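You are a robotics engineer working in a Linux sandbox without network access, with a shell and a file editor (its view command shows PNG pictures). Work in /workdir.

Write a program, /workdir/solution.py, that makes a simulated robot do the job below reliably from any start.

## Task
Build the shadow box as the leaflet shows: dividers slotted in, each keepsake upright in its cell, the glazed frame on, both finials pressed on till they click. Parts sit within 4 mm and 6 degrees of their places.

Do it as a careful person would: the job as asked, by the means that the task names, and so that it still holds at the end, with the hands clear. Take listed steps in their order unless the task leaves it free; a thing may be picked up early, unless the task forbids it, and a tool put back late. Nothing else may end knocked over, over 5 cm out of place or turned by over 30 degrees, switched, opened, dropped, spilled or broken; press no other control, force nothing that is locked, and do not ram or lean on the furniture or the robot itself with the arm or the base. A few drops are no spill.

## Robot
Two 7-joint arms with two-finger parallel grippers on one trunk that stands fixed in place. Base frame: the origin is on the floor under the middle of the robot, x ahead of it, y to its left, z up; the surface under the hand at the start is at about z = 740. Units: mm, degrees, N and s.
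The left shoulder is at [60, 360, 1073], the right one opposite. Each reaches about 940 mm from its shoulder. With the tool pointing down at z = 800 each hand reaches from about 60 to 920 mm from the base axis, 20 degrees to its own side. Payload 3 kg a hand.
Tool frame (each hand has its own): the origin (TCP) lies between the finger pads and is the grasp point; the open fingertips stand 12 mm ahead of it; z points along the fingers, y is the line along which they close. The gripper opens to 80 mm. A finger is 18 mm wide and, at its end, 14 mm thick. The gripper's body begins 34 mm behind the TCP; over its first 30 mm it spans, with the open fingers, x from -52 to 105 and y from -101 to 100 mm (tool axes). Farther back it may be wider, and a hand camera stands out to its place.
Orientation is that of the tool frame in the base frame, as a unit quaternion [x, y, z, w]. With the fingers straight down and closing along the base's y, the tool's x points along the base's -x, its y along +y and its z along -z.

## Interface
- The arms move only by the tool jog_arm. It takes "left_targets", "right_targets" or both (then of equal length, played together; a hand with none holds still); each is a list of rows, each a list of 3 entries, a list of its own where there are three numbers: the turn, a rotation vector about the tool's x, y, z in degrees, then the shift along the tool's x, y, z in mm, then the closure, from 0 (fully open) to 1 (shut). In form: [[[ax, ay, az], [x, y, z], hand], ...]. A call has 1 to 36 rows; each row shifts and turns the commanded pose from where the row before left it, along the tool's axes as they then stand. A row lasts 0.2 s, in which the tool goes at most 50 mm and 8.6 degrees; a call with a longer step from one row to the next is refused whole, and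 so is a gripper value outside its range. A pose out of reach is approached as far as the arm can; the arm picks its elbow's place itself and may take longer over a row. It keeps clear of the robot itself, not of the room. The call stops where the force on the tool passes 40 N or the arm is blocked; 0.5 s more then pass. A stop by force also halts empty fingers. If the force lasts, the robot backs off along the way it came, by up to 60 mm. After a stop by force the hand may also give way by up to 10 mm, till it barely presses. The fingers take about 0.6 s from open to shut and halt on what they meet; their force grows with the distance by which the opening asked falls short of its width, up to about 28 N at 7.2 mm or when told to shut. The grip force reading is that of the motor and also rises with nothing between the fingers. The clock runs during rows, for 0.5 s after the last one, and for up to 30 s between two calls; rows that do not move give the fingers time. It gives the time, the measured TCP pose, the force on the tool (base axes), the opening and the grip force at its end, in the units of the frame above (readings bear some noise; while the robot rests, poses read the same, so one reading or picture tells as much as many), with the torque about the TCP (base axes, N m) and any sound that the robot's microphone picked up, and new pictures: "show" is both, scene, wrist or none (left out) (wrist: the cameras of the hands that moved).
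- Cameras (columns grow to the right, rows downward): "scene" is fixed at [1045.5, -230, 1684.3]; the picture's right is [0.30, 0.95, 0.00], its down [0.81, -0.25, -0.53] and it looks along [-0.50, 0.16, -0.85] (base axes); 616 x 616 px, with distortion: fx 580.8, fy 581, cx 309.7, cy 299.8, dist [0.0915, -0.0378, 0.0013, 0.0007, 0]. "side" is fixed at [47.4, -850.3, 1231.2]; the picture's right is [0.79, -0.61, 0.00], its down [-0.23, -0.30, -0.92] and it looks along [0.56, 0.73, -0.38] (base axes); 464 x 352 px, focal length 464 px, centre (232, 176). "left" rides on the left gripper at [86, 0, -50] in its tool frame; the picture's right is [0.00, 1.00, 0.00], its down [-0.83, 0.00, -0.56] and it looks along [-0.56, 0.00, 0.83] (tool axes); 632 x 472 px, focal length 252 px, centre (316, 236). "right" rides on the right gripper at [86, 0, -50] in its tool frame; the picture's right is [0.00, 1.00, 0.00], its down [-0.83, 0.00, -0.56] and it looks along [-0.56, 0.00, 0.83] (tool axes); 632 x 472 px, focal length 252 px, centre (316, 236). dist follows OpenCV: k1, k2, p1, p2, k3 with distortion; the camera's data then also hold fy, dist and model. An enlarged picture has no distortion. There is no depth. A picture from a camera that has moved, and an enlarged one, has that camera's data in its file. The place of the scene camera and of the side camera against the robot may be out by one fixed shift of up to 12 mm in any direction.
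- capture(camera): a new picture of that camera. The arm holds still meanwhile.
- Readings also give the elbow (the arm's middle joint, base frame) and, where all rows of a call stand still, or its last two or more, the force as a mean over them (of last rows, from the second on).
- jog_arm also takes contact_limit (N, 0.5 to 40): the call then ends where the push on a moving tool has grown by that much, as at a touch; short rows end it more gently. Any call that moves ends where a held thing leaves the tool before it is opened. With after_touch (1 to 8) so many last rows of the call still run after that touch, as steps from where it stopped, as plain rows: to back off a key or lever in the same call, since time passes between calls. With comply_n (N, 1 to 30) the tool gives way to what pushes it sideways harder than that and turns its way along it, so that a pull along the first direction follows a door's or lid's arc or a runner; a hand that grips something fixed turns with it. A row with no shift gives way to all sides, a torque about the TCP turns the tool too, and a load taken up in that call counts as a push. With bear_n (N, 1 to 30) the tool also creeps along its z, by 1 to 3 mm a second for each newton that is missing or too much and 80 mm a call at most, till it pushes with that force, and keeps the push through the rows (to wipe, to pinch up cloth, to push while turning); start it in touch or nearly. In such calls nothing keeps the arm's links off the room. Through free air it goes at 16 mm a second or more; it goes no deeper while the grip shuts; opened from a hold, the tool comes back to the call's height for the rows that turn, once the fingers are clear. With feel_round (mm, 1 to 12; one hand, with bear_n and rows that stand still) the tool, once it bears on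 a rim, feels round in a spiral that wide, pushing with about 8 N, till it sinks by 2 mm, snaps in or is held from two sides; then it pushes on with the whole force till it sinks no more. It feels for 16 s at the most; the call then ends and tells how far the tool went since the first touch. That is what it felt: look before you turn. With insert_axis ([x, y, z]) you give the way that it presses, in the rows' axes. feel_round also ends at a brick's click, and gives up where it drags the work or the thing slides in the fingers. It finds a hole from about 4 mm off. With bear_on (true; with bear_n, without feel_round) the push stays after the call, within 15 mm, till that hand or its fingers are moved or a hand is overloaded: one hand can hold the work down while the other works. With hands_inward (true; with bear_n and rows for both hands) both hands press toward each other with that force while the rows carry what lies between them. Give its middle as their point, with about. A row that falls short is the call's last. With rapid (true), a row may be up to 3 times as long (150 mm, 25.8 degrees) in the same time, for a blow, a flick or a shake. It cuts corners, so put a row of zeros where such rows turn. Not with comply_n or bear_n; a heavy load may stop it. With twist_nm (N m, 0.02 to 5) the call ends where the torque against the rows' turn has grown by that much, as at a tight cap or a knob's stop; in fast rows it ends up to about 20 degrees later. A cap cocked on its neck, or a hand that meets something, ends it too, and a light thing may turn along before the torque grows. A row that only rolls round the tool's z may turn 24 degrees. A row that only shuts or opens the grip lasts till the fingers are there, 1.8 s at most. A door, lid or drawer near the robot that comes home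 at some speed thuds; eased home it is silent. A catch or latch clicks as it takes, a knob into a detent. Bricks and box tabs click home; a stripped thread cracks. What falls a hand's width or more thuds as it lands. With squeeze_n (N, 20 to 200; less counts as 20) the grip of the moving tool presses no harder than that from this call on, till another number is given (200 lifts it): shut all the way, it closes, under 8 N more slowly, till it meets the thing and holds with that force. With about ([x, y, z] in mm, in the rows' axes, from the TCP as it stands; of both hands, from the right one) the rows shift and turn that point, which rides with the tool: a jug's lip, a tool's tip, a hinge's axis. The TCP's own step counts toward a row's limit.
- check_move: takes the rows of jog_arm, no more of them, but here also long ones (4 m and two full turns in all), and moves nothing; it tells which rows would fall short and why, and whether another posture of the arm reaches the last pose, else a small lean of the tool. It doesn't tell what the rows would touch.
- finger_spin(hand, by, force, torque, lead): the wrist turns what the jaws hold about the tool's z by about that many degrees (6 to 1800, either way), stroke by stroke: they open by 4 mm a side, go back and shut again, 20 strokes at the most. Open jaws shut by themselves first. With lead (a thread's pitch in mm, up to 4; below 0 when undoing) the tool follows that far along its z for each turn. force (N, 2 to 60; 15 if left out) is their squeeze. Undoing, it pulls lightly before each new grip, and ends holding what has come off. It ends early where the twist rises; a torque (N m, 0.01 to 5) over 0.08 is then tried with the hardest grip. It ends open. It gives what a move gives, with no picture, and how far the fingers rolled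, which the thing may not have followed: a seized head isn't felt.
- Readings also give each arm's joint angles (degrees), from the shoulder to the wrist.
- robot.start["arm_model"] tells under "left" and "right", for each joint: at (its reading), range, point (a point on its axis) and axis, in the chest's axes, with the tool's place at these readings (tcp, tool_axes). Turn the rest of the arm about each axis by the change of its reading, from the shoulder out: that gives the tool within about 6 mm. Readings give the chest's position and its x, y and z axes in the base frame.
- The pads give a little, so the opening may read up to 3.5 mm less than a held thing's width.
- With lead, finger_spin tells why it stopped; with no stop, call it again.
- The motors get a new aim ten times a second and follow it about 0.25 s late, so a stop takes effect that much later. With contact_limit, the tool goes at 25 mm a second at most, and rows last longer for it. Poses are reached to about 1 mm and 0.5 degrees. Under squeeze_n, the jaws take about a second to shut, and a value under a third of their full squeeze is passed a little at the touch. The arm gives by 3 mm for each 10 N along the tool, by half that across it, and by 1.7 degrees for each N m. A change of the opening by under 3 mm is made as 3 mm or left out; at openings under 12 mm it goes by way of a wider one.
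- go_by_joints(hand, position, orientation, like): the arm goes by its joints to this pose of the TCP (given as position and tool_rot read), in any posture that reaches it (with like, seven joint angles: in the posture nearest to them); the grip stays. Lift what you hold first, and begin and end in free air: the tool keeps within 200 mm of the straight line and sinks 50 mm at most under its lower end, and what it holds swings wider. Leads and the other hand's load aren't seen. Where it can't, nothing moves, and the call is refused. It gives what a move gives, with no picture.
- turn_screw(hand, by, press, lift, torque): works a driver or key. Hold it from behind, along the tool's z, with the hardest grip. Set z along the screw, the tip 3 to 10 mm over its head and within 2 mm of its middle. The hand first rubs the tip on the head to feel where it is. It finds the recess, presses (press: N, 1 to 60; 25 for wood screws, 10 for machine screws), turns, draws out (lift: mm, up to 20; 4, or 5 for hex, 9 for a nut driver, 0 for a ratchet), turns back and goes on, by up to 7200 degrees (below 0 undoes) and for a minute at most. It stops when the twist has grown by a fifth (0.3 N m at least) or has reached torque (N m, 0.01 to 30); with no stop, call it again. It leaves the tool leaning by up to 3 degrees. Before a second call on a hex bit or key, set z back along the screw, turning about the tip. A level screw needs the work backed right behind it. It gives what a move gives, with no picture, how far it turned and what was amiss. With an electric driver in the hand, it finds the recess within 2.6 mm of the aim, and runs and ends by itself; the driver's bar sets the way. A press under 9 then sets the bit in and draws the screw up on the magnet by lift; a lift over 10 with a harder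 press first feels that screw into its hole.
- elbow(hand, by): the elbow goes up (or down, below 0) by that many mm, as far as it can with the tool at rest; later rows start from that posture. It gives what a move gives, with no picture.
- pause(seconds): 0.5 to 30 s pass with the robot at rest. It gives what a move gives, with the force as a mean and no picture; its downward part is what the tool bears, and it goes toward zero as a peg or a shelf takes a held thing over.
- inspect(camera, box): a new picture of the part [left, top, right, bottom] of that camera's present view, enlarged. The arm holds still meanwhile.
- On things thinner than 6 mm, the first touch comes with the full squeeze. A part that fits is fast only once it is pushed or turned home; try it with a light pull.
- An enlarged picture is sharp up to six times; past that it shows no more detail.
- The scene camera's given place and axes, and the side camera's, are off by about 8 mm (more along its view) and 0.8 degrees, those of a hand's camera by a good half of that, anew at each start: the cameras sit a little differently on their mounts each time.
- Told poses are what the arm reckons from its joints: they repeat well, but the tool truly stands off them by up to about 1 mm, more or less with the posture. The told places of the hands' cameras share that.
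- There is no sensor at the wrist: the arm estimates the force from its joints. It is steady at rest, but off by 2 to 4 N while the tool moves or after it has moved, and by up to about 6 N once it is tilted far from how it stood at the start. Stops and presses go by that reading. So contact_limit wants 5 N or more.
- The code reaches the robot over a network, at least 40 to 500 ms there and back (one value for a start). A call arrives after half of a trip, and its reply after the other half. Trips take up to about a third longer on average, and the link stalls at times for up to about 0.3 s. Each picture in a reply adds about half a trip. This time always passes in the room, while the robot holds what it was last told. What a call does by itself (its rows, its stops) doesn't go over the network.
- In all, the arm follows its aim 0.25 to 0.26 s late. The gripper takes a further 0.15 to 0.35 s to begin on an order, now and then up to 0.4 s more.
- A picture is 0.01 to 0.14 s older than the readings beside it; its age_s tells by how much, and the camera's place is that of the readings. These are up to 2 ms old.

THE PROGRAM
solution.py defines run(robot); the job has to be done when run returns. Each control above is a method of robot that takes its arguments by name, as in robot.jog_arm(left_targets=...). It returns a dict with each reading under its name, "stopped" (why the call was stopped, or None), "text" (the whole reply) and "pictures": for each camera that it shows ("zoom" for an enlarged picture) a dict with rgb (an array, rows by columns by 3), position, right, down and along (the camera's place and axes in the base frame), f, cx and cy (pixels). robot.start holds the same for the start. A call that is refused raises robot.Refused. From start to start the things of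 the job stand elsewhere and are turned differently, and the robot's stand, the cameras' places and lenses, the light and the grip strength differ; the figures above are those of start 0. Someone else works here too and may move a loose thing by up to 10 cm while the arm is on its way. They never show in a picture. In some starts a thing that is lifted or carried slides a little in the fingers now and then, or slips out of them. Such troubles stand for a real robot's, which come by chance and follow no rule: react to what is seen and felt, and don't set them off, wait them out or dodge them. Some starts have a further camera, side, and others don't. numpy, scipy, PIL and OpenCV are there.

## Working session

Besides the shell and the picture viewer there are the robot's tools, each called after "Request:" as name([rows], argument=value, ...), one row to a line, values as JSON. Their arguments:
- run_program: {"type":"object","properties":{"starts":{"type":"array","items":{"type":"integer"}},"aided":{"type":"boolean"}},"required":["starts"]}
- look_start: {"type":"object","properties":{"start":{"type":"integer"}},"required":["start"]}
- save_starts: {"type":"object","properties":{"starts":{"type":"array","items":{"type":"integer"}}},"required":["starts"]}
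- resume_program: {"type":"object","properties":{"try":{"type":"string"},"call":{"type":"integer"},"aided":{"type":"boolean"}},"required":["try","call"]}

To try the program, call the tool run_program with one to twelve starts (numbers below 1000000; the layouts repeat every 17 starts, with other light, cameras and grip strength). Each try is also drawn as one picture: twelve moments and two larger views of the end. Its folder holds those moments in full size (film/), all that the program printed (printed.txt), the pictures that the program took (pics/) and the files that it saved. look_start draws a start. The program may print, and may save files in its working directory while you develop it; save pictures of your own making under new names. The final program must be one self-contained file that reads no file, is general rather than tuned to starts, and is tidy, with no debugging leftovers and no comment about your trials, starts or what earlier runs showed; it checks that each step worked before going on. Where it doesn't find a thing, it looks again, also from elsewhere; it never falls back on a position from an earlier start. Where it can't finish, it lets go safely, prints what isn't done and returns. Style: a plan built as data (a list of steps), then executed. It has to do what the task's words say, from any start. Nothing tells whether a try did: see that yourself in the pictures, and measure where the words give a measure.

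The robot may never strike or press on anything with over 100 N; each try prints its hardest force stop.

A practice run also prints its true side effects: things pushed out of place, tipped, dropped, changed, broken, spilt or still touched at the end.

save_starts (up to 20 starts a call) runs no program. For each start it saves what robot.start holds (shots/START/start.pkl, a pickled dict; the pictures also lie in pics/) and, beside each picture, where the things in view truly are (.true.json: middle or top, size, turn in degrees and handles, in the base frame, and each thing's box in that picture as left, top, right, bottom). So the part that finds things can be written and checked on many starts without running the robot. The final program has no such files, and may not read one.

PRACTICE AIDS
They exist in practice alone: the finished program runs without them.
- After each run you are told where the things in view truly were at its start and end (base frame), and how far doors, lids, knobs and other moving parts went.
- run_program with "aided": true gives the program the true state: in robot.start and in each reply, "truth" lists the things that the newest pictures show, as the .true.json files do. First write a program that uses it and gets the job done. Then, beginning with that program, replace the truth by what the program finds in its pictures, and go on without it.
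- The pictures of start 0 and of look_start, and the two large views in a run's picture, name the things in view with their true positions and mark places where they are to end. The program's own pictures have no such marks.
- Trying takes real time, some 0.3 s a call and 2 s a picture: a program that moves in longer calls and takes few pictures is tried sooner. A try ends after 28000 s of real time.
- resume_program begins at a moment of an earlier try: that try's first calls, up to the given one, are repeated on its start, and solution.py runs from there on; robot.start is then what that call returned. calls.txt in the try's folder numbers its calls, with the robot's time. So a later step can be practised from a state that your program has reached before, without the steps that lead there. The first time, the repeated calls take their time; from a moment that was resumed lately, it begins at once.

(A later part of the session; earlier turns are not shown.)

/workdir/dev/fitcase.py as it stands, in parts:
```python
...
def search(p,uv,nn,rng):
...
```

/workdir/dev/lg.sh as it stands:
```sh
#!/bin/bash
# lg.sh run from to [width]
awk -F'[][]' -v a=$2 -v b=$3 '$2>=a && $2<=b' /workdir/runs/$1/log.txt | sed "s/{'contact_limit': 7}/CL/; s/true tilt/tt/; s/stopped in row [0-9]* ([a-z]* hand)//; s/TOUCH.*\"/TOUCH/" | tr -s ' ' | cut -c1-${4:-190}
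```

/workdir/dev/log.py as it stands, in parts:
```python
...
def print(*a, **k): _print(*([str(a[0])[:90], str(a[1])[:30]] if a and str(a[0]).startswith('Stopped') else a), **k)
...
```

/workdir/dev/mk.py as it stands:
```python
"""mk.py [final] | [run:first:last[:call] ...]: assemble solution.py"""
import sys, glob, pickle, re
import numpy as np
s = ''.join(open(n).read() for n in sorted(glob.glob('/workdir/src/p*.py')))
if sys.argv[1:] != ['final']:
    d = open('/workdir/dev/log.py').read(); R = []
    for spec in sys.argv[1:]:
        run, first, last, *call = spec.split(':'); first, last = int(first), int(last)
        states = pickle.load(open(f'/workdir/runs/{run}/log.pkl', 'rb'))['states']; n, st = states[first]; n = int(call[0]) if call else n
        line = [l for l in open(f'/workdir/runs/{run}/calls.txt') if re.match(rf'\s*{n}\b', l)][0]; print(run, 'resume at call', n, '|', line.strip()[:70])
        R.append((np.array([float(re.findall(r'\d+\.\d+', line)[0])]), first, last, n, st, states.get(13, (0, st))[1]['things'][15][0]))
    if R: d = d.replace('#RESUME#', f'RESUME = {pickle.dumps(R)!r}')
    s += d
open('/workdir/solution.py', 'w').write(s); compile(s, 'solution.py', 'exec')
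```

```bash
cd /workdir; cp final_063.py solution.py; dev/lg.sh 065_start228 660 740 200 | grep -v "edges\|align\|round" | head -30; grep -h "passed its limit" runs/065_*/log.txt
```

```text
[661] examined china knob [ 511. -145.1 747.6] yaw 0.0 tilt 0.0 ERR [1. 0.9 0.1] tt 0 yaw -110.0
[661] misplacement [154.8 6.4]
[661] misplacement [154.8 6.4]
[667] transfer right cost 3.8 open 43.5 drop 0 grip [ 0. 0. 23.] pick [ 511. -145.1 770.6] [0. 0. 0. 0.] put [498.5 9.2 777. ] [ -0. -0. 0. -35.8]
[670] shift_of china knob [0. 0.]
[671] jog right CL [511.4, -144.9, 770.4] F [1.2, -0.6, -2.4] w 44.0 []
[673] picked w 28.3 short [ 0.3 0. -0.3]
[674] jog right {} [504.5, -65.6, 832.7] F [-1.4, -0.9, -3.1] w 0.0 [': the held thing left the tool; the commanded pose is now the measured one']
[674] SETBACK : the held thing left the tool; the commanded pose is now the measured one
[681] examined case [556.1 9.5 748. ] yaw -89.9 tilt 0.0 ERR [0.6 0.5 0.5] tt 0 yaw -90.0
[688] settle 3 [506.9 -42.1 755.5] yaw -120.0 tilt 90.0 up ratio 0.988
[693] assign china knob True [ 507.7 -179. 748. ] yaw 0.0 tilt 0.0
[700] settle 3 [ 508. -188.2 758.2] yaw 90.0 tilt 68.2 up ratio 0.965
[705] settle 5 [ 507.5 -188.3 758.2] yaw 90.0 tilt 68.2 up ratio 0.988
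[705] examined china knob [ 507.5 -188.3 758.2] yaw 89.0 tilt 68.2 ERR [ 0.7 0.4 -0.5] tt 68 yaw -140.0
[705] misplacement [187.2 3. ]
[705] misplacement [187.2 3. ]
[705] ASIDE china knob
[706] transfer right cost 26.7 open 43.5 drop 0 grip [-4.3 0. 17.7] pick [ 507.8 -173.5 768.8] [-22.2 0.4 0. 89. ] put [ 484.9 -241.9 768.1] [ 34.2 -11.1 0. 72. ]
[707] elbow {'hand': 'right', 'by': 250} [237.0, -396.0, 1345.0] [231.9, -370.9, 1350.9] ['right hand out of reach, approached as far as the arm can: row 1']
[713] shift_of china knob [ 0.5 -0. ]
[714] jog right CL [507.7, -173.3, 768.5] F [1.1, -0.4, -3.7] w 43.7 []
[716] picked w 28.5 short [0.3 0. 0.4]
[723] jog right CL [485.2, -241.5, 768.7] F [1.9, -1.0, 1.4] w 28.5 []
[730] examined case [556.2 9.3 748. ] yaw -89.9 tilt 0.0 ERR [0.7 0.3 0.5] tt 0 yaw -90.0
[734] elbow {'hand': 'right', 'by': 250} [153.9, -330.8, 1384.1] [153.9, -330.8, 1384.1] ['right hand out of reach, approached as far as the arm can: row 1']
[738] examined china knob [ 486.4 -240.4 747.4] yaw 0.0 tilt 0.0 ERR [ 1.4 0.6 -0.1] tt 0 yaw -129.0
[738] misplacement [249.9 6.6]
[738] misplacement [249.9 6.6]
```

```bash
cd /workdir; cat > dev/probe_finial.py <<'E'
import numpy as np
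np.set_printoptions(suppress=True, precision=1)
DEPTH, PACE, N, SEED = 12, 3, 60, 1
def run(robot):
    rng = np.random.default_rng(SEED)
    KEEP = ('bottle', 'watch', 'reel', 'thimble', 'rose', 'toadstool', 'nest', 'knob', 'cog')
    def state():
        T = robot.capture(camera='scene')['truth']
        c = np.array([t['centre'] for t in T if 'case' in t['name']][0])
        return c, {t['name'].split()[-1]: np.array(t['centre']) - c for t in T if any(w in t['name'] for w in KEEP)}
    r = robot.start; home = np.array(r['right_position']); c0, last = state(); out = []
    for i in range(N):
        goal = home + (*rng.uniform(-1.3, 1.3, 2), 0)
        for _ in range(2):
            d = (goal - r['right_position']) * (-1, 1, -1)
            rows = [[[0, 0, 0], [0, 0, float(d[2]) / 2], 1]] * 2 + [[[0, 0, 0], [float(d[0]), float(d[1]), 0], 1]] + [[[0, 0, 0], [0, 0, 0], 1]] * 2
            r = robot.jog_arm(right_targets=rows)
        n = int(np.ceil(DEPTH / PACE))
        r = robot.jog_arm(right_targets=[[[0, 0, 0], [0, 0, DEPTH / n], 1]] * n, contact_limit=7)
        c, now = state()
        moved = {k: now[k] - last[k] for k in now if k in last and (np.linalg.norm(now[k] - last[k]) > 2.3 or abs((now[k] - last[k])[2]) > 1.5)}
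        out.append(f"{r['right_position'][2] - 810:.0f}" + ('T' if r['stopped'] else '') + ('!' if r['stopped'] and 'passed' in r['stopped'] else ''))
        if moved or r.get('heard'):
            print(i, r['right_position'], r['right_ft_force'], r.get('heard'), c - c0, moved)
        last = now
        if r.get('heard'): break
    print(' '.join(out)); print('case', c - c0)
E
cp dev/probe_finial.py solution.py
```

```text
(no output)
```

Request:
resume_program(try="065_start223", call=838, aided=true)

```text
start 223: the program ran to its end; ended at 1589 s after 241 calls; force stops 0; side effects: shadow finial1 is still touched; picture: runs/069_start223/film.png
truly, at the start (base frame, mm): shadow box case middle [599.0, 0.0, 774.0], turned -90.0 degrees; long teal divider middle [594.0, 270.0, 766.0], turned -90.0 degrees; short yellow divider middle [662.0, 270.0, 766.0], turned -90.0 degrees; long teal divider middle [628.0, 270.0, 766.0], turned -90.0 degrees; short yellow divider middle [696.0, 270.0, 766.0], turned -90.0 degrees; red cotton reel middle [404.0, -351.0, 760.0], turned -147.0 degrees; white watch face middle [506.0, 202.0, 753.0], turned 19.0 degrees; tiny green ink bottle middle [416.0, -81.0, 760.0], turned 164.0 degrees; orange toadstool middle [456.0, 298.0, 761.0], turned -46.0 degrees; pink cast rose middle [375.0, 9.0, 753.0], turned 77.0 degrees; blue thimble middle [372.0, 206.0, 751.0], turned -144.0 degrees; gold cog middle [440.0, 70.0, 754.0], turned -90.0 degrees; purple china knob middle [468.0, -182.0, 759.0], turned -120.0 degrees; small brown nest middle [373.0, 139.0, 756.0], turned -34.0 degrees; glazed gold frame middle [610.0, -275.0, 754.0], turned -90.0 degrees; black finial middle [437.0, -275.0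, 756.0], turned 143.0 degrees
truly, at the end (base frame, mm): shadow box case middle [601.0, 0.0, 774.0], turned -88.0 degrees; long teal divider middle [562.0, -2.0, 767.0], turned -88.0 degrees; short yellow divider middle [591.0, -34.0, 767.0], turned 2.0 degrees; long teal divider middle [620.0, 0.0, 767.0], turned -88.0 degrees; short yellow divider middle [590.0, 32.0, 767.0], turned 2.0 degrees; red cotton reel middle [647.0, 66.0, 766.0], turned -144.0 degrees; white watch face middle [648.0, 0.0, 759.0], turned 21.0 degrees; tiny green ink bottle middle [651.0, -65.0, 766.0], turned 166.0 degrees; orange toadstool middle [589.0, 64.0, 767.0], turned -79.0 degrees; pink cast rose middle [590.0, -2.0, 763.0], turned 42.0 degrees; blue thimble middle [593.0, -67.0, 765.0], turned -178.0 degrees; gold cog middle [529.0, 61.0, 760.0], turned -87.0 degrees; purple china knob middle [533.0, -5.0, 765.0], turned -157.0 degrees; small brown nest middle [535.0, -70.0, 766.0], turned -31.0 degrees; glazed gold frame middle [592.0, -1.0, 788.0], turned -88.0 degrees; black finial middle [589.0, 102.0, 804.0], turned 149.0 degrees
6T 6T 6T 1 1 1T 1 1 1 1 1T 1T 1T 1 1T 1 1 1T 1T 0 1 1 1T 1 1 1T 0 1T 4T 1 6T 1 1T 1 1 1 6T 1 6T 6T 1 1 1 1 1 1T 1T 1 1 1T 1T 1T 1 1T 1 6T 1 1T 1 1
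case [-1.  0.  0.]
```

```bash
cd /workdir; cp final_063.py solution.py
```

```text
(no output)
```

```bash
cd /workdir; for s in 219 226 228; do echo == $s; grep "FINAL" runs/065_start$s/log.txt | cut -d' ' -f3- | tr '\n' ';' ; echo; done; awk '/STEP 5/{p=1} /STEP 6/{p=0} p' runs/065_start226/log.txt | cut -c1-190; grep "shift_of watch" runs/065_start22[68]/log.txt; python - <<'E'
import glob,re,numpy as np
rows=[]
for f in glob.glob('/workdir/runs/0[2-6]*/log.txt'):
    run=f.split('/')[-2]
    if int(run[:3])<35: continue
    for l in open(f):
        m=re.search(r'FINAL (.*?) \[(.*)\] (\d+)',l)
        if m and not any(w in m[1] for w in('divider','frame','finial')):
            e=np.array(m[2].split(),float)
            if abs(e[2])<2.5 and np.hypot(*e[:2])<20: rows.append((np.hypot(*e[:2]),m[1],run))
d=np.array([r[0] for r in rows]); print(len(d), np.percentile(d,[50,90,95,99]).round(1)); print(sorted(rows)[-12:])
E
```

```text
== 219
long divider [ 0.5  0.7 -0.5] 0;long divider [ 0.5  0.7 -0.5] 0;short divider [-0.1 -0.8 -0.5] 0;short divider [ 1.1  1.2 -0.5] 0;ink bottle [-0.6  1.1 -0.5] 0;watch face [ 1.5  1.2 -0.5] 0;cotton reel [-0.3  0.2 -0.5] 0;thimble [-0.7  1.2  0. ] 0;rose [0.5 0.2 0.2] 0;toadstool [-0.3  1.2  0. ] 0;nest [-0.7  1.2  0. ] 0;china knob [-1.5  0.2 -0.5] 0;cog [0.6 0.2 0. ] 0;glazed frame [-0.5  0.2  0.2] 0;finial [-0.3  0.2  0. ] 0;finial [   3.3 -205.8    0. ] 0;
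== 226
long divider [ 0.5  0.7 -0.5] 0;long divider [ 0.5  0.7 -0.5] 0;short divider [ 0.9  0.2 -0.5] 0;short divider [ 0.1  1.2 -0.5] 0;ink bottle [ 0.4  1.1 -0.5] 0;watch face [ 0.5  3.2 -0.5] 0;cotton reel [ 0.7  1.2 -0.5] 0;thimble [1.3 2.2 0. ] 0;rose [-0.5  0.2  0.2] 0;toadstool [-0.3 -0.8  0. ] 0;nest [ 0.3 -0.8  0. ] 0;china knob [-0.5  1.2 -0.5] 0;cog [-0.4  0.2  0. ] 0;glazed frame [-0.5  1.2  0.2] 0;finial [ -3.3 206.2   0. ] 0;finial [0.3 0.2 0. ] 0;
== 228
long divider [-0.5 -0.  -0.5] 0;long divider [ 0.5  0.  -0.5] 0;short divider [-0.5  0.  -0.5] 0;short divider [ 0.5  0.  -0.5] 0;ink bottle [-1.5  0.  -0.5] 0;watch face [-2.5 -1.  -0.5] 0;cotton reel [-1.5  1.  -0.5] 0;thimble [-1.5  0.   0. ] 0;rose [-1.5  1.   0.2] 0;toadstool [-0.5  1.   0. ] 0;nest [-1.5 -1.   0. ] 0;china knob [-1.5  1.  -0.5] 0;cog [-0.5  0.   0. ] 0;glazed frame [0.5 1.  0.2] 0;finial [ -0.5 206.    0. ] 0;finial [-0.5  0.   0. ] 0;
[276] STEP 5 stand in the watch face at (0, 58)
[283]     round watch face [279, 281, 283] shift [-1.1  1.1 -0.7] tilt 2 like [2.4 2.3 2.4] ERR [ 0.6  1.1 -0.2] true tilt 0 yaw 73.0
[283]   examined watch face [318.7 -63.  747.5] yaw 0.0 tilt 0.0 ERR [0.7 1.  0. ] true tilt 0 yaw 73.0
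[283]   misplacement [229.2   6.5]
[283]   misplacement [229.2   6.5]
[289]     edges case [287, 289] shift [ 0.1  1.1 -0. ] 0.06 tilt 0.0 q 0.78 ERR [0.2 0.1 0.5] true tilt 0 yaw -90.0
[289]     edges case [287, 289] shift [ 0.1  1.1 -0. ] 0.06 tilt 0.0 q 0.78 ERR [0.2 0.1 0.5] true tilt 0 yaw -90.0
[289]   transfer right cost 52.2 open 49.8 drop 24 grip [ 0.  0. 17.] pick [318.7 -63.  764.5] [0. 0. 0. 0.] put [547.6 -50.7 795. ] [ 0.  -0.   0.   0.3]
[294]     align [ 0.4 -0.2 -0.6] [0.46, -0.0, 0.0, -0.11] aim [0. 0. 0.]
[295]     shift_of watch face [0.4 0. ]
[296]       jog right {'contact_limit': 7} [318.3, -63.1, 763.9] F [1.7, -0.2, 0.2] w 50.2 []
[298]   picked w 33.8 short [-0.4  0.  -0.7]
[300]     edges case [300] shift [ 0.2  0.2 -0.7] 0.04 tilt 0.0 q 0.85 ERR [ 0.4  0.4 -0.2] true tilt 0 yaw -90.0
[305]     align [ 0.   0.6 -0.3] [0.0, -0.0, 0.0, 0.02] aim [0. 0. 0.]
[306]       jog right {'contact_limit': 7} [547.5, -48.9, 793.6] F [2.0, -2.1, 1.3] w 33.8 []
[313]     edges case [311, 313] shift [-0.4  0.1 -0. ] -0.02 tilt 0.0 q 0.66 ERR [-0.2  0.3  0.5] true tilt 0 yaw -90.0
[313]     edges case [311, 313] shift [-0.4  0.1 -0. ] -0.02 tilt 0.0 q 0.67 ERR [-0.2  0.3  0.5] true tilt 0 yaw -90.0
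[313]   examined case [489.3 -49.8 748. ] yaw -89.7 tilt 0.0 ERR [-0.2  0.3  0.5] true tilt 0 yaw -90.0
[320]     round watch face [316, 318, 320] shift [ 0.1  0.9 -0.4] tilt 2 like [2.5 2.3 2.4] ERR [ 1.   1.  -0.5] true tilt 0 yaw 74.0
[320]   examined watch face [548.  -47.9 753.3] yaw 0.0 tilt 0.0 ERR [ 1.   1.1 -0.2] true tilt 0 yaw 74.0
[320]   misplacement [1.7 0.7]
runs/065_start226/log.txt:[295]     shift_of watch face [0.4 0. ]
runs/065_start226/log.txt:[647]     shift_of watch face [0.  2.1]
runs/065_start226/log.txt:[687]     shift_of watch face [0.4 1.4]
runs/065_start228/log.txt:[343]     shift_of watch face [-0.2  0.3]
runs/065_start228/log.txt:[821]     shift_of watch face [-0.7 -0.5]
runs/065_start228/log.txt:[872]     shift_of watch face [0.  0.8]
202 [ 1.3  7.7  9.3 12.3]
[(np.float64(9.013878188659973), 'rose', '057_start199'), (np.float64(9.340770846134703), 'toadstool', '058_start199'), (np.float64(10.307764064044152), 'toadstool', '056_start199'), (np.float64(10.307764064044152), 'toadstool', '057_start199'), (np.float64(10.594810050208546), 'cog', '035_start169'), (np.float64(10.735455276791944), 'china knob', '035_start169'), (np.float64(11.236102527122116), 'thimble', '035_start169'), (np.float64(12.093386622447824), 'china knob', '057_start199'), (np.float64(12.257650672131263), 'cog', '057_start199'), (np.float64(12.257650672131263), 'cog', '058_start199'), (np.float64(12.5), 'cog', '056_start199'), (np.float64(13.238202294873727), 'china knob', '056_start199')]
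```

```bash
cd /workdir; python - <<'E'
import glob,re,numpy as np
rows=[]
for f in sorted(glob.glob('/workdir/runs/0[2-6]*/log.txt')):
    run=f.split('/')[-2]
    if run[:3] not in ('025','035','042','065'): continue
    r=[]
    for l in open(f):
        m=re.search(r'FINAL (.*?) \[(.*)\] (\d+)',l)
        if m and not any(w in m[1] for w in('divider','frame','finial')):
            e=np.array(m[2].split(),float)
            if abs(e[2])<2.5 and np.hypot(*e[:2])<20: r.append((round(float(np.hypot(*e[:2])),1),m[1],run))
    if len(r)==9 and np.median([x[0] for x in r])<3: rows+=r
    elif r: print('left out',run,len(r),np.median([x[0] for x in r]))
d=np.array([r[0] for r in rows]); print(len(d), np.percentile(d,[50,90,95,99]).round(1)); print(sorted(rows)[-14:])
E
cat > /tmp/m.py <<'E'
import glob,re,numpy as np,collections
D=collections.defaultdict(list)
for f in sorted(glob.glob('/workdir/runs/0[4-6]*/log.txt')):
    run=f.split('/')[-2]
    if run[:3] not in ('042','043','049','062','065'): continue
    step=None; last=None
    for l in open(f):
        m=re.search(r'STEP \d+ (.*)',l)
        if m:
            if step and 'stand in' in step and last is not None: D[step.split(' at')[0][13:]].append(last)
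            step=m[1]; last=None
        m=re.search(r'misplacement \[(.*)\]',l)
        if m: last=float(m[1].split()[0])
for k,v in D.items(): print(k,len(v),np.percentile(v,[50,80,90,100]).round(1), 'over 2:',sum(x>2 for x in v), 'over 1.8:',sum(x>1.8 for x in v))
E
python /tmp/m.py
```

```text
left out 025_start142 1 1.1
left out 025_start143 3 1.1
left out 035_start169 9 7.8
left out 042_start170 8 1.35
left out 042_start171 6 0.8
left out 042_start175 8 1.25
left out 042_start177 8 1.1
left out 042_start178 8 1.1
189 [1.1 1.9 2.2 4.1]
[(2.1, 'rose', '025_start137'), (2.1, 'thimble', '025_start137'), (2.1, 'thimble', '042_start173'), (2.1, 'watch face', '035_start159'), (2.2, 'ink bottle', '042_start180'), (2.3, 'cog', '025_start138'), (2.5, 'rose', '035_start166'), (2.6, 'thimble', '065_start226'), (2.7, 'watch face', '065_start228'), (3.2, 'watch face', '065_start226'), (3.5, 'rose', '025_start140'), (4.0, 'ink bottle', '025_start150'), (4.7, 'cotton reel', '025_start150'), (5.2, 'watch face', '025_start150')]
ink bottle 46 [0.9 1.5 1.8 2.1] over 2: 1 over 1.8: 2
watch face 46 [  0.9   1.5   2.1 243.4] over 2: 7 over 1.8: 8
cotton reel 46 [  0.9   1.3   1.4 279.2] over 2: 3 over 1.8: 3
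thimble 46 [0.9 1.3 1.6 2.2] over 2: 2 over 1.8: 3
rose 45 [  1.1   1.5   2.  214.4] over 2: 4 over 1.8: 7
toadstool 44 [  1.    1.3   1.6 171.1] over 2: 3 over 1.8: 3
nest 45 [ 0.7  1.3  1.6 88.7] over 2: 3 over 1.8: 3
china knob 44 [0.8 1.4 1.6 1.9] over 2: 0 over 1.8: 1
cog 44 [  0.9   1.4   1.7 214.6] over 2: 2 over 1.8: 3
```

```bash
cd /workdir; python dev/mk.py final; cmp solution.py final_063.py && cmp solution.py runs/063_start230/solution.py && echo "final build, unchanged"
```

```text
final build, unchanged
```

Request:
run_program(starts=[231,232,233,234,235,236,237,238,239,240,241,242])

```text
start 231: the program ran to its end; ended at 1406 s after 858 calls; force stops 0; side effects: none; picture: runs/070_start231/film.png
truly, at the start (base frame, mm): shadow box case middle [550.0, 0.0, 774.0], turned -90.0 degrees; long teal divider middle [544.0, 270.0, 766.0], turned -90.0 degrees; short yellow divider middle [612.0, 270.0, 766.0], turned -90.0 degrees; long teal divider middle [578.0, 270.0, 766.0], turned -90.0 degrees; short yellow divider middle [646.0, 270.0, 766.0], turned -90.0 degrees; red cotton reel middle [324.0, -238.0, 757.0], turned 108.0 degrees; white watch face middle [426.0, 231.0, 753.0], turned -76.0 degrees; tiny green ink bottle middle [398.0, 411.0, 760.0], turned -159.0 degrees; orange toadstool middle [405.0, 299.0, 761.0], turned 177.0 degrees; pink cast rose middle [414.0, -343.0, 757.0], turned -35.0 degrees; blue thimble middle [453.0, 360.0, 759.0], turned 41.0 degrees; gold cog middle [325.0, 45.0, 751.0], turned -32.0 degrees; purple china knob middle [408.0, 159.0, 759.0], turned -41.0 degrees; small brown nest middle [343.0, 301.0, 760.0], turned -34.0 degrees; glazed gold frame middle [560.0, -275.0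, 754.0], turned -90.0 degrees; black finial middle [349.0, -327.0, 756.0], turned 26.0 degrees
truly, at the end (base frame, mm): shadow box case middle [551.0, -1.0, 774.0], turned -91.0 degrees; long teal divider middle [512.0, 0.0, 767.0], turned -91.0 degrees; short yellow divider middle [541.0, -34.0, 767.0], turned -1.0 degrees; long teal divider middle [571.0, -1.0, 767.0], turned -91.0 degrees; short yellow divider middle [542.0, 33.0, 767.0], turned -1.0 degrees; red cotton reel middle [601.0, 64.0, 766.0], turned 107.0 degrees; white watch face middle [600.0, -2.0, 759.0], turned -77.0 degrees; tiny green ink bottle middle [597.0, -68.0, 766.0], turned -162.0 degrees; orange toadstool middle [544.0, 65.0, 767.0], turned -149.0 degrees; pink cast rose middle [541.0, -1.0, 763.0], turned -1.0 degrees; blue thimble middle [540.0, -67.0, 765.0], turned 76.0 degrees; gold cog middle [487.0, 67.0, 760.0], turned -31.0 degrees; purple china knob middle [482.0, 0.0, 765.0], turned -6.0 degrees; small brown nest middle [482.0, -65.0, 766.0], turned -37.0 degrees; glazed gold frame middle [542.0, -1.0, 788.0], turned -92.0 degrees; black finial middle [544.0, 102.0, 803.0], turned 19.0 degrees

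start 232: the program ran to its end; ended at 1311 s after 811 calls; force stops 0; side effects: none; picture: runs/070_start232/film.png
truly, at the start (base frame, mm): shadow box case middle [550.0, -50.0, 774.0], turned -90.0 degrees; long teal divider middle [544.0, 220.0, 766.0], turned -90.0 degrees; short yellow divider middle [612.0, 220.0, 766.0], turned -90.0 degrees; long teal divider middle [578.0, 220.0, 766.0], turned -90.0 degrees; short yellow divider middle [646.0, 220.0, 766.0], turned -90.0 degrees; red cotton reel middle [325.0, -267.0, 757.0], turned 97.0 degrees; white watch face middle [361.0, 153.0, 753.0], turned -153.0 degrees; tiny green ink bottle middle [391.0, -1.0, 760.0], turned -13.0 degrees; orange toadstool middle [521.0, 353.0, 761.0], turned -159.0 degrees; pink cast rose middle [343.0, -53.0, 757.0], turned -156.0 degrees; blue thimble middle [387.0, 284.0, 759.0], turned -58.0 degrees; gold cog middle [447.0, 169.0, 754.0], turned 52.0 degrees; purple china knob middle [337.0, 47.0, 759.0], turned 90.0 degrees; small brown nest middle [437.0, 336.0, 760.0], turned 109.0 degrees; glazed gold frame middle [560.0, -325.0, 754.0], turned -90.0 degrees; black finial middle [372.0, -147.0, 756.0], turned 91.0 degrees
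truly, at the end (base frame, mm): shadow box case middle [551.0, -45.0, 774.0], turned -91.0 degrees; long teal divider middle [512.0, -45.0, 767.0], turned -91.0 degrees; short yellow divider middle [541.0, -78.0, 767.0], turned -1.0 degrees; long teal divider middle [570.0, -45.0, 767.0], turned -91.0 degrees; short yellow divider middle [541.0, -12.0, 767.0], turned -1.0 degrees; red cotton reel middle [600.0, 20.0, 766.0], turned 94.0 degrees; white watch face middle [601.0, -47.0, 759.0], turned -155.0 degrees; tiny green ink bottle middle [597.0, -112.0, 766.0], turned -18.0 degrees; orange toadstool middle [541.0, 22.0, 767.0], turned -124.0 degrees; pink cast rose middle [543.0, -45.0, 763.0], turned -120.0 degrees; blue thimble middle [542.0, -111.0, 765.0], turned -27.0 degrees; gold cog middle [486.0, 22.0, 760.0], turned 52.0 degrees; purple china knob middle [485.0, -44.0, 765.0], turned 124.0 degrees; small brown nest middle [484.0, -110.0, 766.0], turned 108.0 degrees; glazed gold frame middle [541.0, -45.0, 788.0], turned -91.0 degrees; black finial middle [541.0, -148.0, 803.0], turned 90.0 degrees

start 233: the program ran to its end; ended at 130 s after 74 calls; force stops 0; side effects: none; picture: runs/070_start233/film.png
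truly, at the start (base frame, mm): shadow box case middle [499.0, 0.0, 774.0], turned -90.0 degrees; long teal divider middle [494.0, 270.0, 766.0], turned -90.0 degrees; short yellow divider middle [562.0, 270.0, 766.0], turned -90.0 degrees; long teal divider middle [528.0, 270.0, 766.0], turned -90.0 degrees; short yellow divider middle [596.0, 270.0, 766.0], turned -90.0 degrees; red cotton reel middle [287.0, 45.0, 760.0], turned -84.0 degrees; white watch face middle [310.0, 122.0, 753.0], turned -96.0 degrees; tiny green ink bottle middle [507.0, 431.0, 756.0], turned 13.0 degrees; orange toadstool middle [373.0, 396.0, 761.0], turned 35.0 degrees; pink cast rose middle [308.0, -95.0, 757.0], turned -170.0 degrees; blue thimble middle [318.0, 263.0, 759.0], turned 176.0 degrees; gold cog middle [357.0, 314.0, 754.0], turned -165.0 degrees; purple china knob middle [411.0, 183.0, 759.0], turned -5.0 degrees; small brown nest middle [569.0, 403.0, 760.0], turned 20.0 degrees; glazed gold frame middle [510.0, -275.0, 754.0], turned -90.0 degrees; black finial middle [355.0, 0.0, 756.0], turned 108.0 degrees
truly, at the end (base frame, mm): shadow box case middle [499.0, 0.0, 774.0], turned -90.0 degrees; long teal divider middle [494.0, 270.0, 766.0], turned -90.0 degrees; short yellow divider middle [562.0, 270.0, 766.0], turned -90.0 degrees; long teal divider middle [528.0, 270.0, 766.0], turned -90.0 degrees; short yellow divider middle [596.0, 270.0, 766.0], turned -90.0 degrees; red cotton reel middle [287.0, 45.0, 760.0], turned -84.0 degrees; white watch face middle [310.0, 122.0, 753.0], turned -96.0 degrees; tiny green ink bottle middle [507.0, 431.0, 756.0], turned 13.0 degrees; orange toadstool middle [373.0, 396.0, 761.0], turned 35.0 degrees; pink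 cast rose middle [308.0, -95.0, 757.0], turned -170.0 degrees; blue thimble middle [318.0, 263.0, 759.0], turned 176.0 degrees; gold cog middle [357.0, 314.0, 754.0], turned -165.0 degrees; purple china knob middle [411.0, 183.0, 759.0], turned -5.0 degrees; small brown nest middle [569.0, 403.0, 760.0], turned 20.0 degrees; glazed gold frame middle [510.0, -275.0, 754.0], turned -90.0 degrees; black finial middle [355.0, 0.0, 756.0], turned 108.0 degrees
Stopped: the right camera did not make out the case. Not done: slot in the long divider at (0, 29); slot in the long divider at (0, -29); slot in the short divider at (33, 0); slot in the short divider at (-33, 0); stand in the ink bottle at (66, 58); stand in the watch face at (0, 58); stand in the cotton reel at (-66, 58); stand in the thimble at (66, 0); stand in the rose at (0, 0); stand in the toadstool at (-66, 0); stand in the nest at (66, -58); stand in the china knob at (0, -58); stand in the cog at (-66, -58); lay on the glazed frame at (0, 0); press on the finial at (103, 0); press on the finial at (-103, 0)

start 234: the program ran to its end; ended at 1433 s after 815 calls; force stops 0; side effects: none; picture: runs/070_start234/film.png
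truly, at the start (base frame, mm): shadow box case middle [699.0, 0.0, 774.0], turned -90.0 degrees; long teal divider middle [694.0, 270.0, 766.0], turned -90.0 degrees; short yellow divider middle [762.0, 270.0, 766.0], turned -90.0 degrees; long teal divider middle [728.0, 270.0, 766.0], turned -90.0 degrees; short yellow divider middle [796.0, 270.0, 766.0], turned -90.0 degrees; red cotton reel middle [476.0, -135.0, 758.0], turned 108.0 degrees; white watch face middle [616.0, 162.0, 753.0], turned 162.0 degrees; tiny green ink bottle middle [577.0, 325.0, 760.0], turned -152.0 degrees; orange toadstool middle [638.0, 351.0, 761.0], turned 25.0 degrees; pink cast rose middle [476.0, -227.0, 753.0], turned 171.0 degrees; blue thimble middle [731.0, 412.0, 759.0], turned -4.0 degrees; gold cog middle [630.0, 244.0, 754.0], turned -176.0 degrees; purple china knob middle [640.0, -215.0, 759.0], turned -176.0 degrees; small brown nest middle [473.0, 111.0, 756.0], turned -85.0 degrees; glazed gold frame middle [717.0, -370.0, 754.0], turned 14.0 degrees; black finial middle [471.0, -46.0, 748.0], turned -2.0 degrees
truly, at the end (base frame, mm): shadow box case middle [701.0, 0.0, 774.0], turned -89.0 degrees; long teal divider middle [720.0, 1.0, 767.0], turned -89.0 degrees; short yellow divider middle [692.0, -33.0, 767.0], turned 1.0 degrees; long teal divider middle [662.0, 0.0, 767.0], turned -89.0 degrees; short yellow divider middle [690.0, 32.0, 767.0], turned 1.0 degrees; red cotton reel middle [749.0, 67.0, 766.0], turned 109.0 degrees; white watch face middle [750.0, 0.0, 759.0], turned 164.0 degrees; tiny green ink bottle middle [751.0, -65.0, 766.0], turned -152.0 degrees; orange toadstool middle [691.0, 66.0, 767.0], turned -11.0 degrees; pink cast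 rose middle [692.0, 0.0, 763.0], turned 173.0 degrees; blue thimble middle [692.0, -66.0, 765.0], turned -47.0 degrees; gold cog middle [632.0, 65.0, 760.0], turned -175.0 degrees; purple china knob middle [633.0, -1.0, 765.0], turned 150.0 degrees; small brown nest middle [635.0, -68.0, 766.0], turned -83.0 degrees; glazed gold frame middle [692.0, -1.0, 788.0], turned 91.0 degrees; black finial middle [693.0, -103.0, 803.0], turned -6.0 degrees

start 235: the program ran to its end; ended at 1386 s after 813 calls; force stops 0; side effects: none; picture: runs/070_start235/film.png
truly, at the start (base frame, mm): shadow box case middle [500.0, 0.0, 774.0], turned -90.0 degrees; long teal divider middle [494.0, 270.0, 766.0], turned -90.0 degrees; short yellow divider middle [562.0, 270.0, 766.0], turned -90.0 degrees; long teal divider middle [528.0, 270.0, 766.0], turned -90.0 degrees; short yellow divider middle [596.0, 270.0, 766.0], turned -90.0 degrees; red cotton reel middle [275.0, 45.0, 757.0], turned -97.0 degrees; white watch face middle [297.0, 174.0, 753.0], turned -135.0 degrees; tiny green ink bottle middle [345.0, 394.0, 760.0], turned -46.0 degrees; orange toadstool middle [573.0, 144.0, 761.0], turned -66.0 degrees; pink cast rose middle [289.0, -57.0, 757.0], turned -141.0 degrees; blue thimble middle [365.0, 66.0, 759.0], turned 123.0 degrees; gold cog middle [350.0, 256.0, 754.0], turned -130.0 degrees; purple china knob middle [423.0, 236.0, 759.0], turned -9.0 degrees; small brown nest middle [361.0, 177.0, 760.0], turned 180.0 degrees; glazed gold frame middle [510.0, -275.0, 754.0], turned -90.0 degrees; black finial middle [373.0, -228.0, 756.0], turned 16.0 degrees
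truly, at the end (base frame, mm): shadow box case middle [500.0, -1.0, 774.0], turned -89.0 degrees; long teal divider middle [463.0, -1.0, 767.0], turned -89.0 degrees; short yellow divider middle [491.0, -34.0, 767.0], turned 1.0 degrees; long teal divider middle [520.0, 0.0, 767.0], turned -89.0 degrees; short yellow divider middle [491.0, 33.0, 767.0], turned 1.0 degrees; red cotton reel middle [548.0, 66.0, 766.0], turned -97.0 degrees; white watch face middle [549.0, -1.0, 759.0], turned -134.0 degrees; tiny green ink bottle middle [551.0, -66.0, 766.0], turned -45.0 degrees; orange toadstool middle [490.0, 64.0, 767.0], turned -65.0 degrees; pink cast rose middle [490.0, 0.0, 763.0], turned -176.0 degrees; blue thimble middle [492.0, -67.0, 765.0], turned 89.0 degrees; gold cog middle [432.0, 64.0, 760.0], turned -129.0 degrees; purple china knob middle [432.0, -1.0, 765.0], turned -45.0 degrees; small brown nest middle [434.0, -68.0, 766.0], turned -180.0 degrees; glazed gold frame middle [491.0, 0.0, 788.0], turned -89.0 degrees; black finial middle [492.0, -104.0, 803.0], turned 19.0 degrees

start 236: the program ran to its end; ended at 1398 s after 790 calls; force stops 0; side effects: none; picture: runs/070_start236/film.png
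truly, at the start (base frame, mm): shadow box case middle [750.0, -50.0, 774.0], turned -90.0 degrees; long teal divider middle [744.0, 220.0, 766.0], turned -90.0 degrees; short yellow divider middle [812.0, 220.0, 766.0], turned -90.0 degrees; long teal divider middle [778.0, 220.0, 766.0], turned -90.0 degrees; short yellow divider middle [846.0, 220.0, 766.0], turned -90.0 degrees; red cotton reel middle [595.0, 133.0, 760.0], turned -78.0 degrees; white watch face middle [594.0, 308.0, 753.0], turned -47.0 degrees; tiny green ink bottle middle [522.0, 113.0, 756.0], turned 82.0 degrees; orange toadstool middle [580.0, 248.0, 761.0], turned -15.0 degrees; pink cast rose middle [605.0, 80.0, 757.0], turned -5.0 degrees; blue thimble middle [630.0, 249.0, 759.0], turned -50.0 degrees; gold cog middle [565.0, 4.0, 754.0], turned 45.0 degrees; purple china knob middle [522.0, -300.0, 755.0], turned -83.0 degrees; small brown nest middle [677.0, 302.0, 760.0], turned -86.0 degrees; glazed gold frame middle [741.0, -386.0, 754.0], turned -102.0 degrees; black finial middle [751.0, -186.0, 756.0], turned -179.0 degrees
truly, at the end (base frame, mm): shadow box case middle [756.0, -47.0, 774.0], turned -89.0 degrees; long teal divider middle [718.0, -48.0, 767.0], turned -89.0 degrees; short yellow divider middle [747.0, -81.0, 767.0], turned 1.0 degrees; long teal divider middle [776.0, -47.0, 767.0], turned -89.0 degrees; short yellow divider middle [745.0, -14.0, 767.0], turned 1.0 degrees; red cotton reel middle [802.0, 19.0, 766.0], turned -112.0 degrees; white watch face middle [804.0, -48.0, 759.0], turned -10.0 degrees; tiny green ink bottle middle [807.0, -113.0, 766.0], turned 82.0 degrees; orange toadstool middle [745.0, 19.0, 767.0], turned -50.0 degrees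; pink cast rose middle [746.0, -47.0, 763.0], turned -40.0 degrees; blue thimble middle [748.0, -114.0, 765.0], turned -67.0 degrees; gold cog middle [686.0, 16.0, 760.0], turned 46.0 degrees; purple china knob middle [689.0, -49.0, 765.0], turned -114.0 degrees; small brown nest middle [690.0, -115.0, 766.0], turned -83.0 degrees; glazed gold frame middle [747.0, -48.0, 788.0], turned -89.0 degrees; black finial middle [749.0, -151.0, 803.0], turned 108.0 degrees

start 237: the program ran to its end; ended at 1503 s after 891 calls; force stops 0; side effects: none; picture: runs/070_start237/film.png
truly, at the start (base frame, mm): shadow box case middle [750.0, 50.0, 774.0], turned -90.0 degrees; long teal divider middle [744.0, 320.0, 766.0], turned -90.0 degrees; short yellow divider middle [812.0, 320.0, 766.0], turned -90.0 degrees; long teal divider middle [778.0, 320.0, 766.0], turned -90.0 degrees; short yellow divider middle [846.0, 320.0, 766.0], turned -90.0 degrees; red cotton reel middle [543.0, 72.0, 760.0], turned 98.0 degrees; white watch face middle [600.0, 76.0, 753.0], turned -29.0 degrees; tiny green ink bottle middle [524.0, 158.0, 756.0], turned 84.0 degrees; orange toadstool middle [649.0, 528.0, 753.0], turned 1.0 degrees; pink cast rose middle [589.0, -260.0, 757.0], turned -127.0 degrees; blue thimble middle [693.0, 483.0, 751.0], turned -147.0 degrees; gold cog middle [530.0, 285.0, 752.0], turned 103.0 degrees; purple china knob middle [619.0, 275.0, 759.0], turned -149.0 degrees; small brown nest middle [633.0, 355.0, 760.0], turned 93.0 degrees; glazed gold frame middle [760.0, -225.0, 754.0], turned -90.0 degrees; black finial middle [587.0, -23.0, 756.0], turned -44.0 degrees
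truly, at the end (base frame, mm): shadow box case middle [746.0, 52.0, 774.0], turned -91.0 degrees; long teal divider middle [708.0, 53.0, 767.0], turned -91.0 degrees; short yellow divider middle [737.0, 19.0, 767.0], turned -1.0 degrees; long teal divider middle [766.0, 52.0, 767.0], turned -91.0 degrees; short yellow divider middle [737.0, 86.0, 767.0], turned -1.0 degrees; red cotton reel middle [796.0, 118.0, 766.0], turned 104.0 degrees; white watch face middle [795.0, 52.0, 759.0], turned -30.0 degrees; tiny green ink bottle middle [794.0, -14.0, 766.0], turned 82.0 degrees; orange toadstool middle [738.0, 119.0, 767.0], turned 178.0 degrees; pink cast rose middle [737.0, 53.0, 763.0], turned -93.0 degrees; blue thimble middle [736.0, -13.0, 765.0], turned -93.0 degrees; gold cog middle [680.0, 120.0, 760.0], turned 105.0 degrees; purple china knob middle [679.0, 55.0, 765.0], turned -118.0 degrees; small brown nest middle [677.0, -12.0, 766.0], turned 92.0 degrees; glazed gold frame middle [736.0, 52.0, 788.0], turned -91.0 degrees; black finial middle [735.0, -50.0, 803.0], turned -46.0 degrees

start 238: the program ran to its end; ended at 1385 s after 860 calls; force stops 0; side effects: none; picture: runs/070_start238/film.png
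truly, at the start (base frame, mm): shadow box case middle [650.0, -50.0, 774.0], turned -90.0 degrees; long teal divider middle [644.0, 220.0, 766.0], turned -90.0 degrees; short yellow divider middle [712.0, 220.0, 766.0], turned -90.0 degrees; long teal divider middle [678.0, 220.0, 766.0], turned -90.0 degrees; short yellow divider middle [746.0, 220.0, 766.0], turned -90.0 degrees; red cotton reel middle [448.0, 124.0, 760.0], turned -81.0 degrees; white watch face middle [521.0, 180.0, 753.0], turned -175.0 degrees; tiny green ink bottle middle [471.0, 337.0, 760.0], turned -143.0 degrees; orange toadstool middle [552.0, 320.0, 761.0], turned 178.0 degrees; pink cast rose middle [492.0, -105.0, 757.0], turned 73.0 degrees; blue thimble middle [466.0, 247.0, 759.0], turned 77.0 degrees; gold cog middle [421.0, -127.0, 751.0], turned 123.0 degrees; purple china knob middle [441.0, -229.0, 759.0], turned 149.0 degrees; small brown nest middle [426.0, 45.0, 757.0], turned -133.0 degrees; glazed gold frame middle [601.0, -415.0, 754.0], turned 90.0 degrees; black finial middle [565.0, -189.0, 756.0], turned 158.0 degrees
truly, at the end (base frame, mm): shadow box case middle [649.0, -52.0, 774.0], turned -90.0 degrees; long teal divider middle [669.0, -52.0, 767.0], turned -90.0 degrees; short yellow divider middle [640.0, -86.0, 767.0], turned 0.0 degrees; long teal divider middle [611.0, -52.0, 767.0], turned -90.0 degrees; short yellow divider middle [639.0, -18.0, 767.0], turned 0.0 degrees; red cotton reel middle [697.0, 14.0, 766.0], turned -80.0 degrees; white watch face middle [697.0, -52.0, 759.0], turned -173.0 degrees; tiny green ink bottle middle [699.0, -119.0, 766.0], turned -140.0 degrees; orange toadstool middle [640.0, 13.0, 767.0], turned -147.0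 degrees; pink cast rose middle [637.0, -52.0, 763.0], turned 45.0 degrees; blue thimble middle [640.0, -119.0, 765.0], turned 41.0 degrees; gold cog middle [581.0, 13.0, 760.0], turned 124.0 degrees; purple china knob middle [582.0, -54.0, 765.0], turned 112.0 degrees; small brown nest middle [582.0, -120.0, 766.0], turned -136.0 degrees; glazed gold frame middle [639.0, -51.0, 788.0], turned 90.0 degrees; black finial middle [640.0, -155.0, 803.0], turned 86.0 degrees

start 239: the program ran to its end; ended at 1589 s after 781 calls; force stops 0; side effects: none; picture: runs/070_start239/film.png
truly, at the start (base frame, mm): shadow box case middle [599.0, 0.0, 774.0], turned -90.0 degrees; long teal divider middle [594.0, 270.0, 766.0], turned -90.0 degrees; short yellow divider middle [662.0, 270.0, 766.0], turned -90.0 degrees; long teal divider middle [628.0, 270.0, 766.0], turned -90.0 degrees; short yellow divider middle [696.0, 270.0, 766.0], turned -90.0 degrees; red cotton reel middle [440.0, -70.0, 760.0], turned -90.0 degrees; white watch face middle [478.0, 160.0, 753.0], turned -177.0 degrees; tiny green ink bottle middle [465.0, 394.0, 760.0], turned -85.0 degrees; orange toadstool middle [467.0, 349.0, 761.0], turned -180.0 degrees; pink cast rose middle [450.0, -300.0, 757.0], turned -153.0 degrees; blue thimble middle [389.0, 28.0, 759.0], turned -169.0 degrees; gold cog middle [378.0, -136.0, 752.0], turned -122.0 degrees; purple china knob middle [404.0, -210.0, 759.0], turned -6.0 degrees; small brown nest middle [402.0, 116.0, 760.0], turned 145.0 degrees; glazed gold frame middle [610.0, -275.0, 754.0], turned -90.0 degrees; black finial middle [453.0, 17.0, 756.0], turned -131.0 degrees
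truly, at the end (base frame, mm): shadow box case middle [599.0, 2.0, 774.0], turned -90.0 degrees; long teal divider middle [560.0, 1.0, 767.0], turned -90.0 degrees; short yellow divider middle [589.0, -32.0, 767.0], turned 0.0 degrees; long teal divider middle [618.0, 2.0, 767.0], turned -89.0 degrees; short yellow divider middle [589.0, 34.0, 767.0], turned 0.0 degrees; red cotton reel middle [647.0, 68.0, 766.0], turned -90.0 degrees; white watch face middle [648.0, 2.0, 759.0], turned -176.0 degrees; tiny green ink bottle middle [649.0, -63.0, 766.0], turned -48.0 degrees; orange toadstool middle [589.0, 68.0, 767.0], turned 145.0 degrees; pink cast rose middle [588.0, 1.0, 763.0], turned 172.0 degrees; blue thimble middle [590.0, -64.0, 765.0], turned 156.0 degrees; gold cog middle [532.0, 67.0, 760.0], turned -122.0 degrees; purple china knob middle [530.0, 1.0, 765.0], turned -42.0 degrees; small brown nest middle [533.0, -64.0, 766.0], turned 145.0 degrees; glazed gold frame middle [589.0, 3.0, 788.0], turned -89.0 degrees; black finial middle [591.0, -101.0, 803.0], turned -125.0 degrees

start 240: the program ran to its end; ended at 1611 s after 827 calls; force stops 0; side effects: none; picture: runs/070_start240/film.png
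truly, at the start (base frame, mm): shadow box case middle [600.0, 0.0, 774.0], turned -90.0 degrees; long teal divider middle [594.0, 270.0, 766.0], turned -90.0 degrees; short yellow divider middle [662.0, 270.0, 766.0], turned -90.0 degrees; long teal divider middle [628.0, 270.0, 766.0], turned -90.0 degrees; short yellow divider middle [696.0, 270.0, 766.0], turned -90.0 degrees; red cotton reel middle [404.0, -351.0, 760.0], turned -147.0 degrees; white watch face middle [506.0, 202.0, 753.0], turned 19.0 degrees; tiny green ink bottle middle [416.0, -81.0, 760.0], turned 164.0 degrees; orange toadstool middle [456.0, 298.0, 761.0], turned -46.0 degrees; pink cast rose middle [375.0, 9.0, 753.0], turned 77.0 degrees; blue thimble middle [372.0, 206.0, 751.0], turned -144.0 degrees; gold cog middle [440.0, 70.0, 754.0], turned -90.0 degrees; purple china knob middle [468.0, -182.0, 759.0], turned -120.0 degrees; small brown nest middle [374.0, 139.0, 756.0], turned -35.0 degrees; glazed gold frame middle [610.0, -275.0, 754.0], turned -90.0 degrees; black finial middle [437.0, -275.0, 756.0], turned 143.0 degrees
truly, at the end (base frame, mm): shadow box case middle [599.0, 2.0, 774.0], turned -89.0 degrees; long teal divider middle [561.0, 2.0, 767.0], turned -89.0 degrees; short yellow divider middle [590.0, -31.0, 767.0], turned 1.0 degrees; long teal divider middle [619.0, 3.0, 767.0], turned -89.0 degrees; short yellow divider middle [590.0, 36.0, 767.0], turned 1.0 degrees; red cotton reel middle [646.0, 70.0, 766.0], turned -136.0 degrees; white watch face middle [649.0, 4.0, 759.0], turned 20.0 degrees; tiny green ink bottle middle [650.0, -63.0, 766.0], turned 166.0 degrees; orange toadstool middle [588.0, 68.0, 767.0], turned -81.0 degrees; pink cast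 rose middle [590.0, 0.0, 763.0], turned 39.0 degrees; blue thimble middle [590.0, -64.0, 765.0], turned -179.0 degrees; gold cog middle [530.0, 67.0, 760.0], turned -89.0 degrees; purple china knob middle [531.0, 1.0, 765.0], turned -154.0 degrees; small brown nest middle [535.0, -64.0, 766.0], turned -31.0 degrees; glazed gold frame middle [589.0, 2.0, 788.0], turned -89.0 degrees; black finial middle [588.0, 105.0, 803.0], turned 152.0 degrees

start 241: the program ran to its end; ended at 1386 s after 832 calls; force stops 0; side effects: none; picture: runs/070_start241/film.png
truly, at the start (base frame, mm): shadow box case middle [639.0, -80.0, 774.0], turned 179.0 degrees; long teal divider middle [644.0, 220.0, 766.0], turned -90.0 degrees; short yellow divider middle [712.0, 220.0, 766.0], turned -90.0 degrees; long teal divider middle [678.0, 220.0, 766.0], turned -90.0 degrees; short yellow divider middle [746.0, 220.0, 766.0], turned -90.0 degrees; red cotton reel middle [438.0, -140.0, 760.0], turned -33.0 degrees; white watch face middle [504.0, 171.0, 753.0], turned 36.0 degrees; tiny green ink bottle middle [567.0, 186.0, 760.0], turned 102.0 degrees; orange toadstool middle [493.0, 250.0, 761.0], turned 81.0 degrees; pink cast rose middle [490.0, -190.0, 757.0], turned -90.0 degrees; blue thimble middle [516.0, 348.0, 759.0], turned 118.0 degrees; gold cog middle [508.0, -270.0, 754.0], turned 134.0 degrees; purple china knob middle [477.0, 9.0, 759.0], turned -134.0 degrees; small brown nest middle [442.0, 187.0, 760.0], turned -21.0 degrees; glazed gold frame middle [674.0, -404.0, 754.0], turned 174.0 degrees; black finial middle [452.0, -73.0, 756.0], turned 163.0 degrees
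truly, at the end (base frame, mm): shadow box case middle [641.0, -78.0, 774.0], turned 179.0 degrees; long teal divider middle [641.0, -98.0, 767.0], turned -1.0 degrees; short yellow divider middle [608.0, -68.0, 767.0], turned -91.0 degrees; long teal divider middle [642.0, -40.0, 767.0], turned -1.0 degrees; short yellow divider middle [675.0, -70.0, 767.0], turned -91.0 degrees; red cotton reel middle [707.0, -129.0, 766.0], turned 19.0 degrees; white watch face middle [641.0, -126.0, 759.0], turned -19.0 degrees; tiny green ink bottle middle [574.0, -125.0, 766.0], turned 103.0 degrees; orange toadstool middle [707.0, -68.0, 767.0], turned 26.0 degrees; pink cast rose middle [642.0, -69.0, 763.0], turned -38.0 degrees; blue thimble middle [575.0, -66.0, 765.0], turned 63.0 degrees; gold cog middle [709.0, -12.0, 760.0], turned -174.0 degrees; purple china knob middle [642.0, -10.0, 765.0], turned 171.0 degrees; small brown nest middle [576.0, -10.0, 766.0], turned -22.0 degrees; glazed gold frame middle [642.0, -69.0, 788.0], turned 179.0 degrees; black finial middle [539.0, -67.0, 803.0], turned 165.0 degrees

start 242: the program ran to its end; ended at 1313 s after 815 calls; force stops 0; side effects: none; picture: runs/070_start242/film.png
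truly, at the start (base frame, mm): shadow box case middle [500.0, -50.0, 774.0], turned -90.0 degrees; long teal divider middle [494.0, 220.0, 766.0], turned -90.0 degrees; short yellow divider middle [562.0, 220.0, 766.0], turned -90.0 degrees; long teal divider middle [528.0, 220.0, 766.0], turned -90.0 degrees; short yellow divider middle [596.0, 220.0, 766.0], turned -90.0 degrees; red cotton reel middle [314.0, 121.0, 760.0], turned 121.0 degrees; white watch face middle [385.0, 247.0, 753.0], turned -166.0 degrees; tiny green ink bottle middle [319.0, 229.0, 760.0], turned 132.0 degrees; orange toadstool middle [368.0, 383.0, 757.0], turned 82.0 degrees; pink cast rose middle [264.0, -344.0, 749.0], turned 91.0 degrees; blue thimble middle [343.0, -57.0, 759.0], turned 101.0 degrees; gold cog middle [422.0, 149.0, 754.0], turned -81.0 degrees; purple china knob middle [322.0, -110.0, 759.0], turned -85.0 degrees; small brown nest middle [321.0, 311.0, 760.0], turned -105.0 degrees; glazed gold frame middle [510.0, -325.0, 754.0], turned -90.0 degrees; black finial middle [327.0, -193.0, 756.0], turned -31.0 degrees
truly, at the end (base frame, mm): shadow box case middle [500.0, -46.0, 774.0], turned -90.0 degrees; long teal divider middle [461.0, -46.0, 767.0], turned -90.0 degrees; short yellow divider middle [490.0, -79.0, 767.0], turned 0.0 degrees; long teal divider middle [519.0, -47.0, 767.0], turned -91.0 degrees; short yellow divider middle [490.0, -13.0, 767.0], turned 0.0 degrees; red cotton reel middle [549.0, 19.0, 766.0], turned 121.0 degrees; white watch face middle [548.0, -47.0, 759.0], turned -166.0 degrees; tiny green ink bottle middle [547.0, -113.0, 766.0], turned 131.0 degrees; orange toadstool middle [491.0, 20.0, 767.0], turned 119.0 degrees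; pink cast rose middle [490.0, -45.0, 763.0], turned 56.0 degrees; blue thimble middle [489.0, -112.0, 765.0], turned 65.0 degrees; gold cog middle [432.0, 20.0, 760.0], turned -80.0 degrees; purple china knob middle [433.0, -46.0, 765.0], turned -120.0 degrees; small brown nest middle [432.0, -113.0, 766.0], turned -106.0 degrees; glazed gold frame middle [491.0, -46.0, 788.0], turned -90.0 degrees; black finial middle [490.0, -149.0, 803.0], turned -37.0 degrees
```

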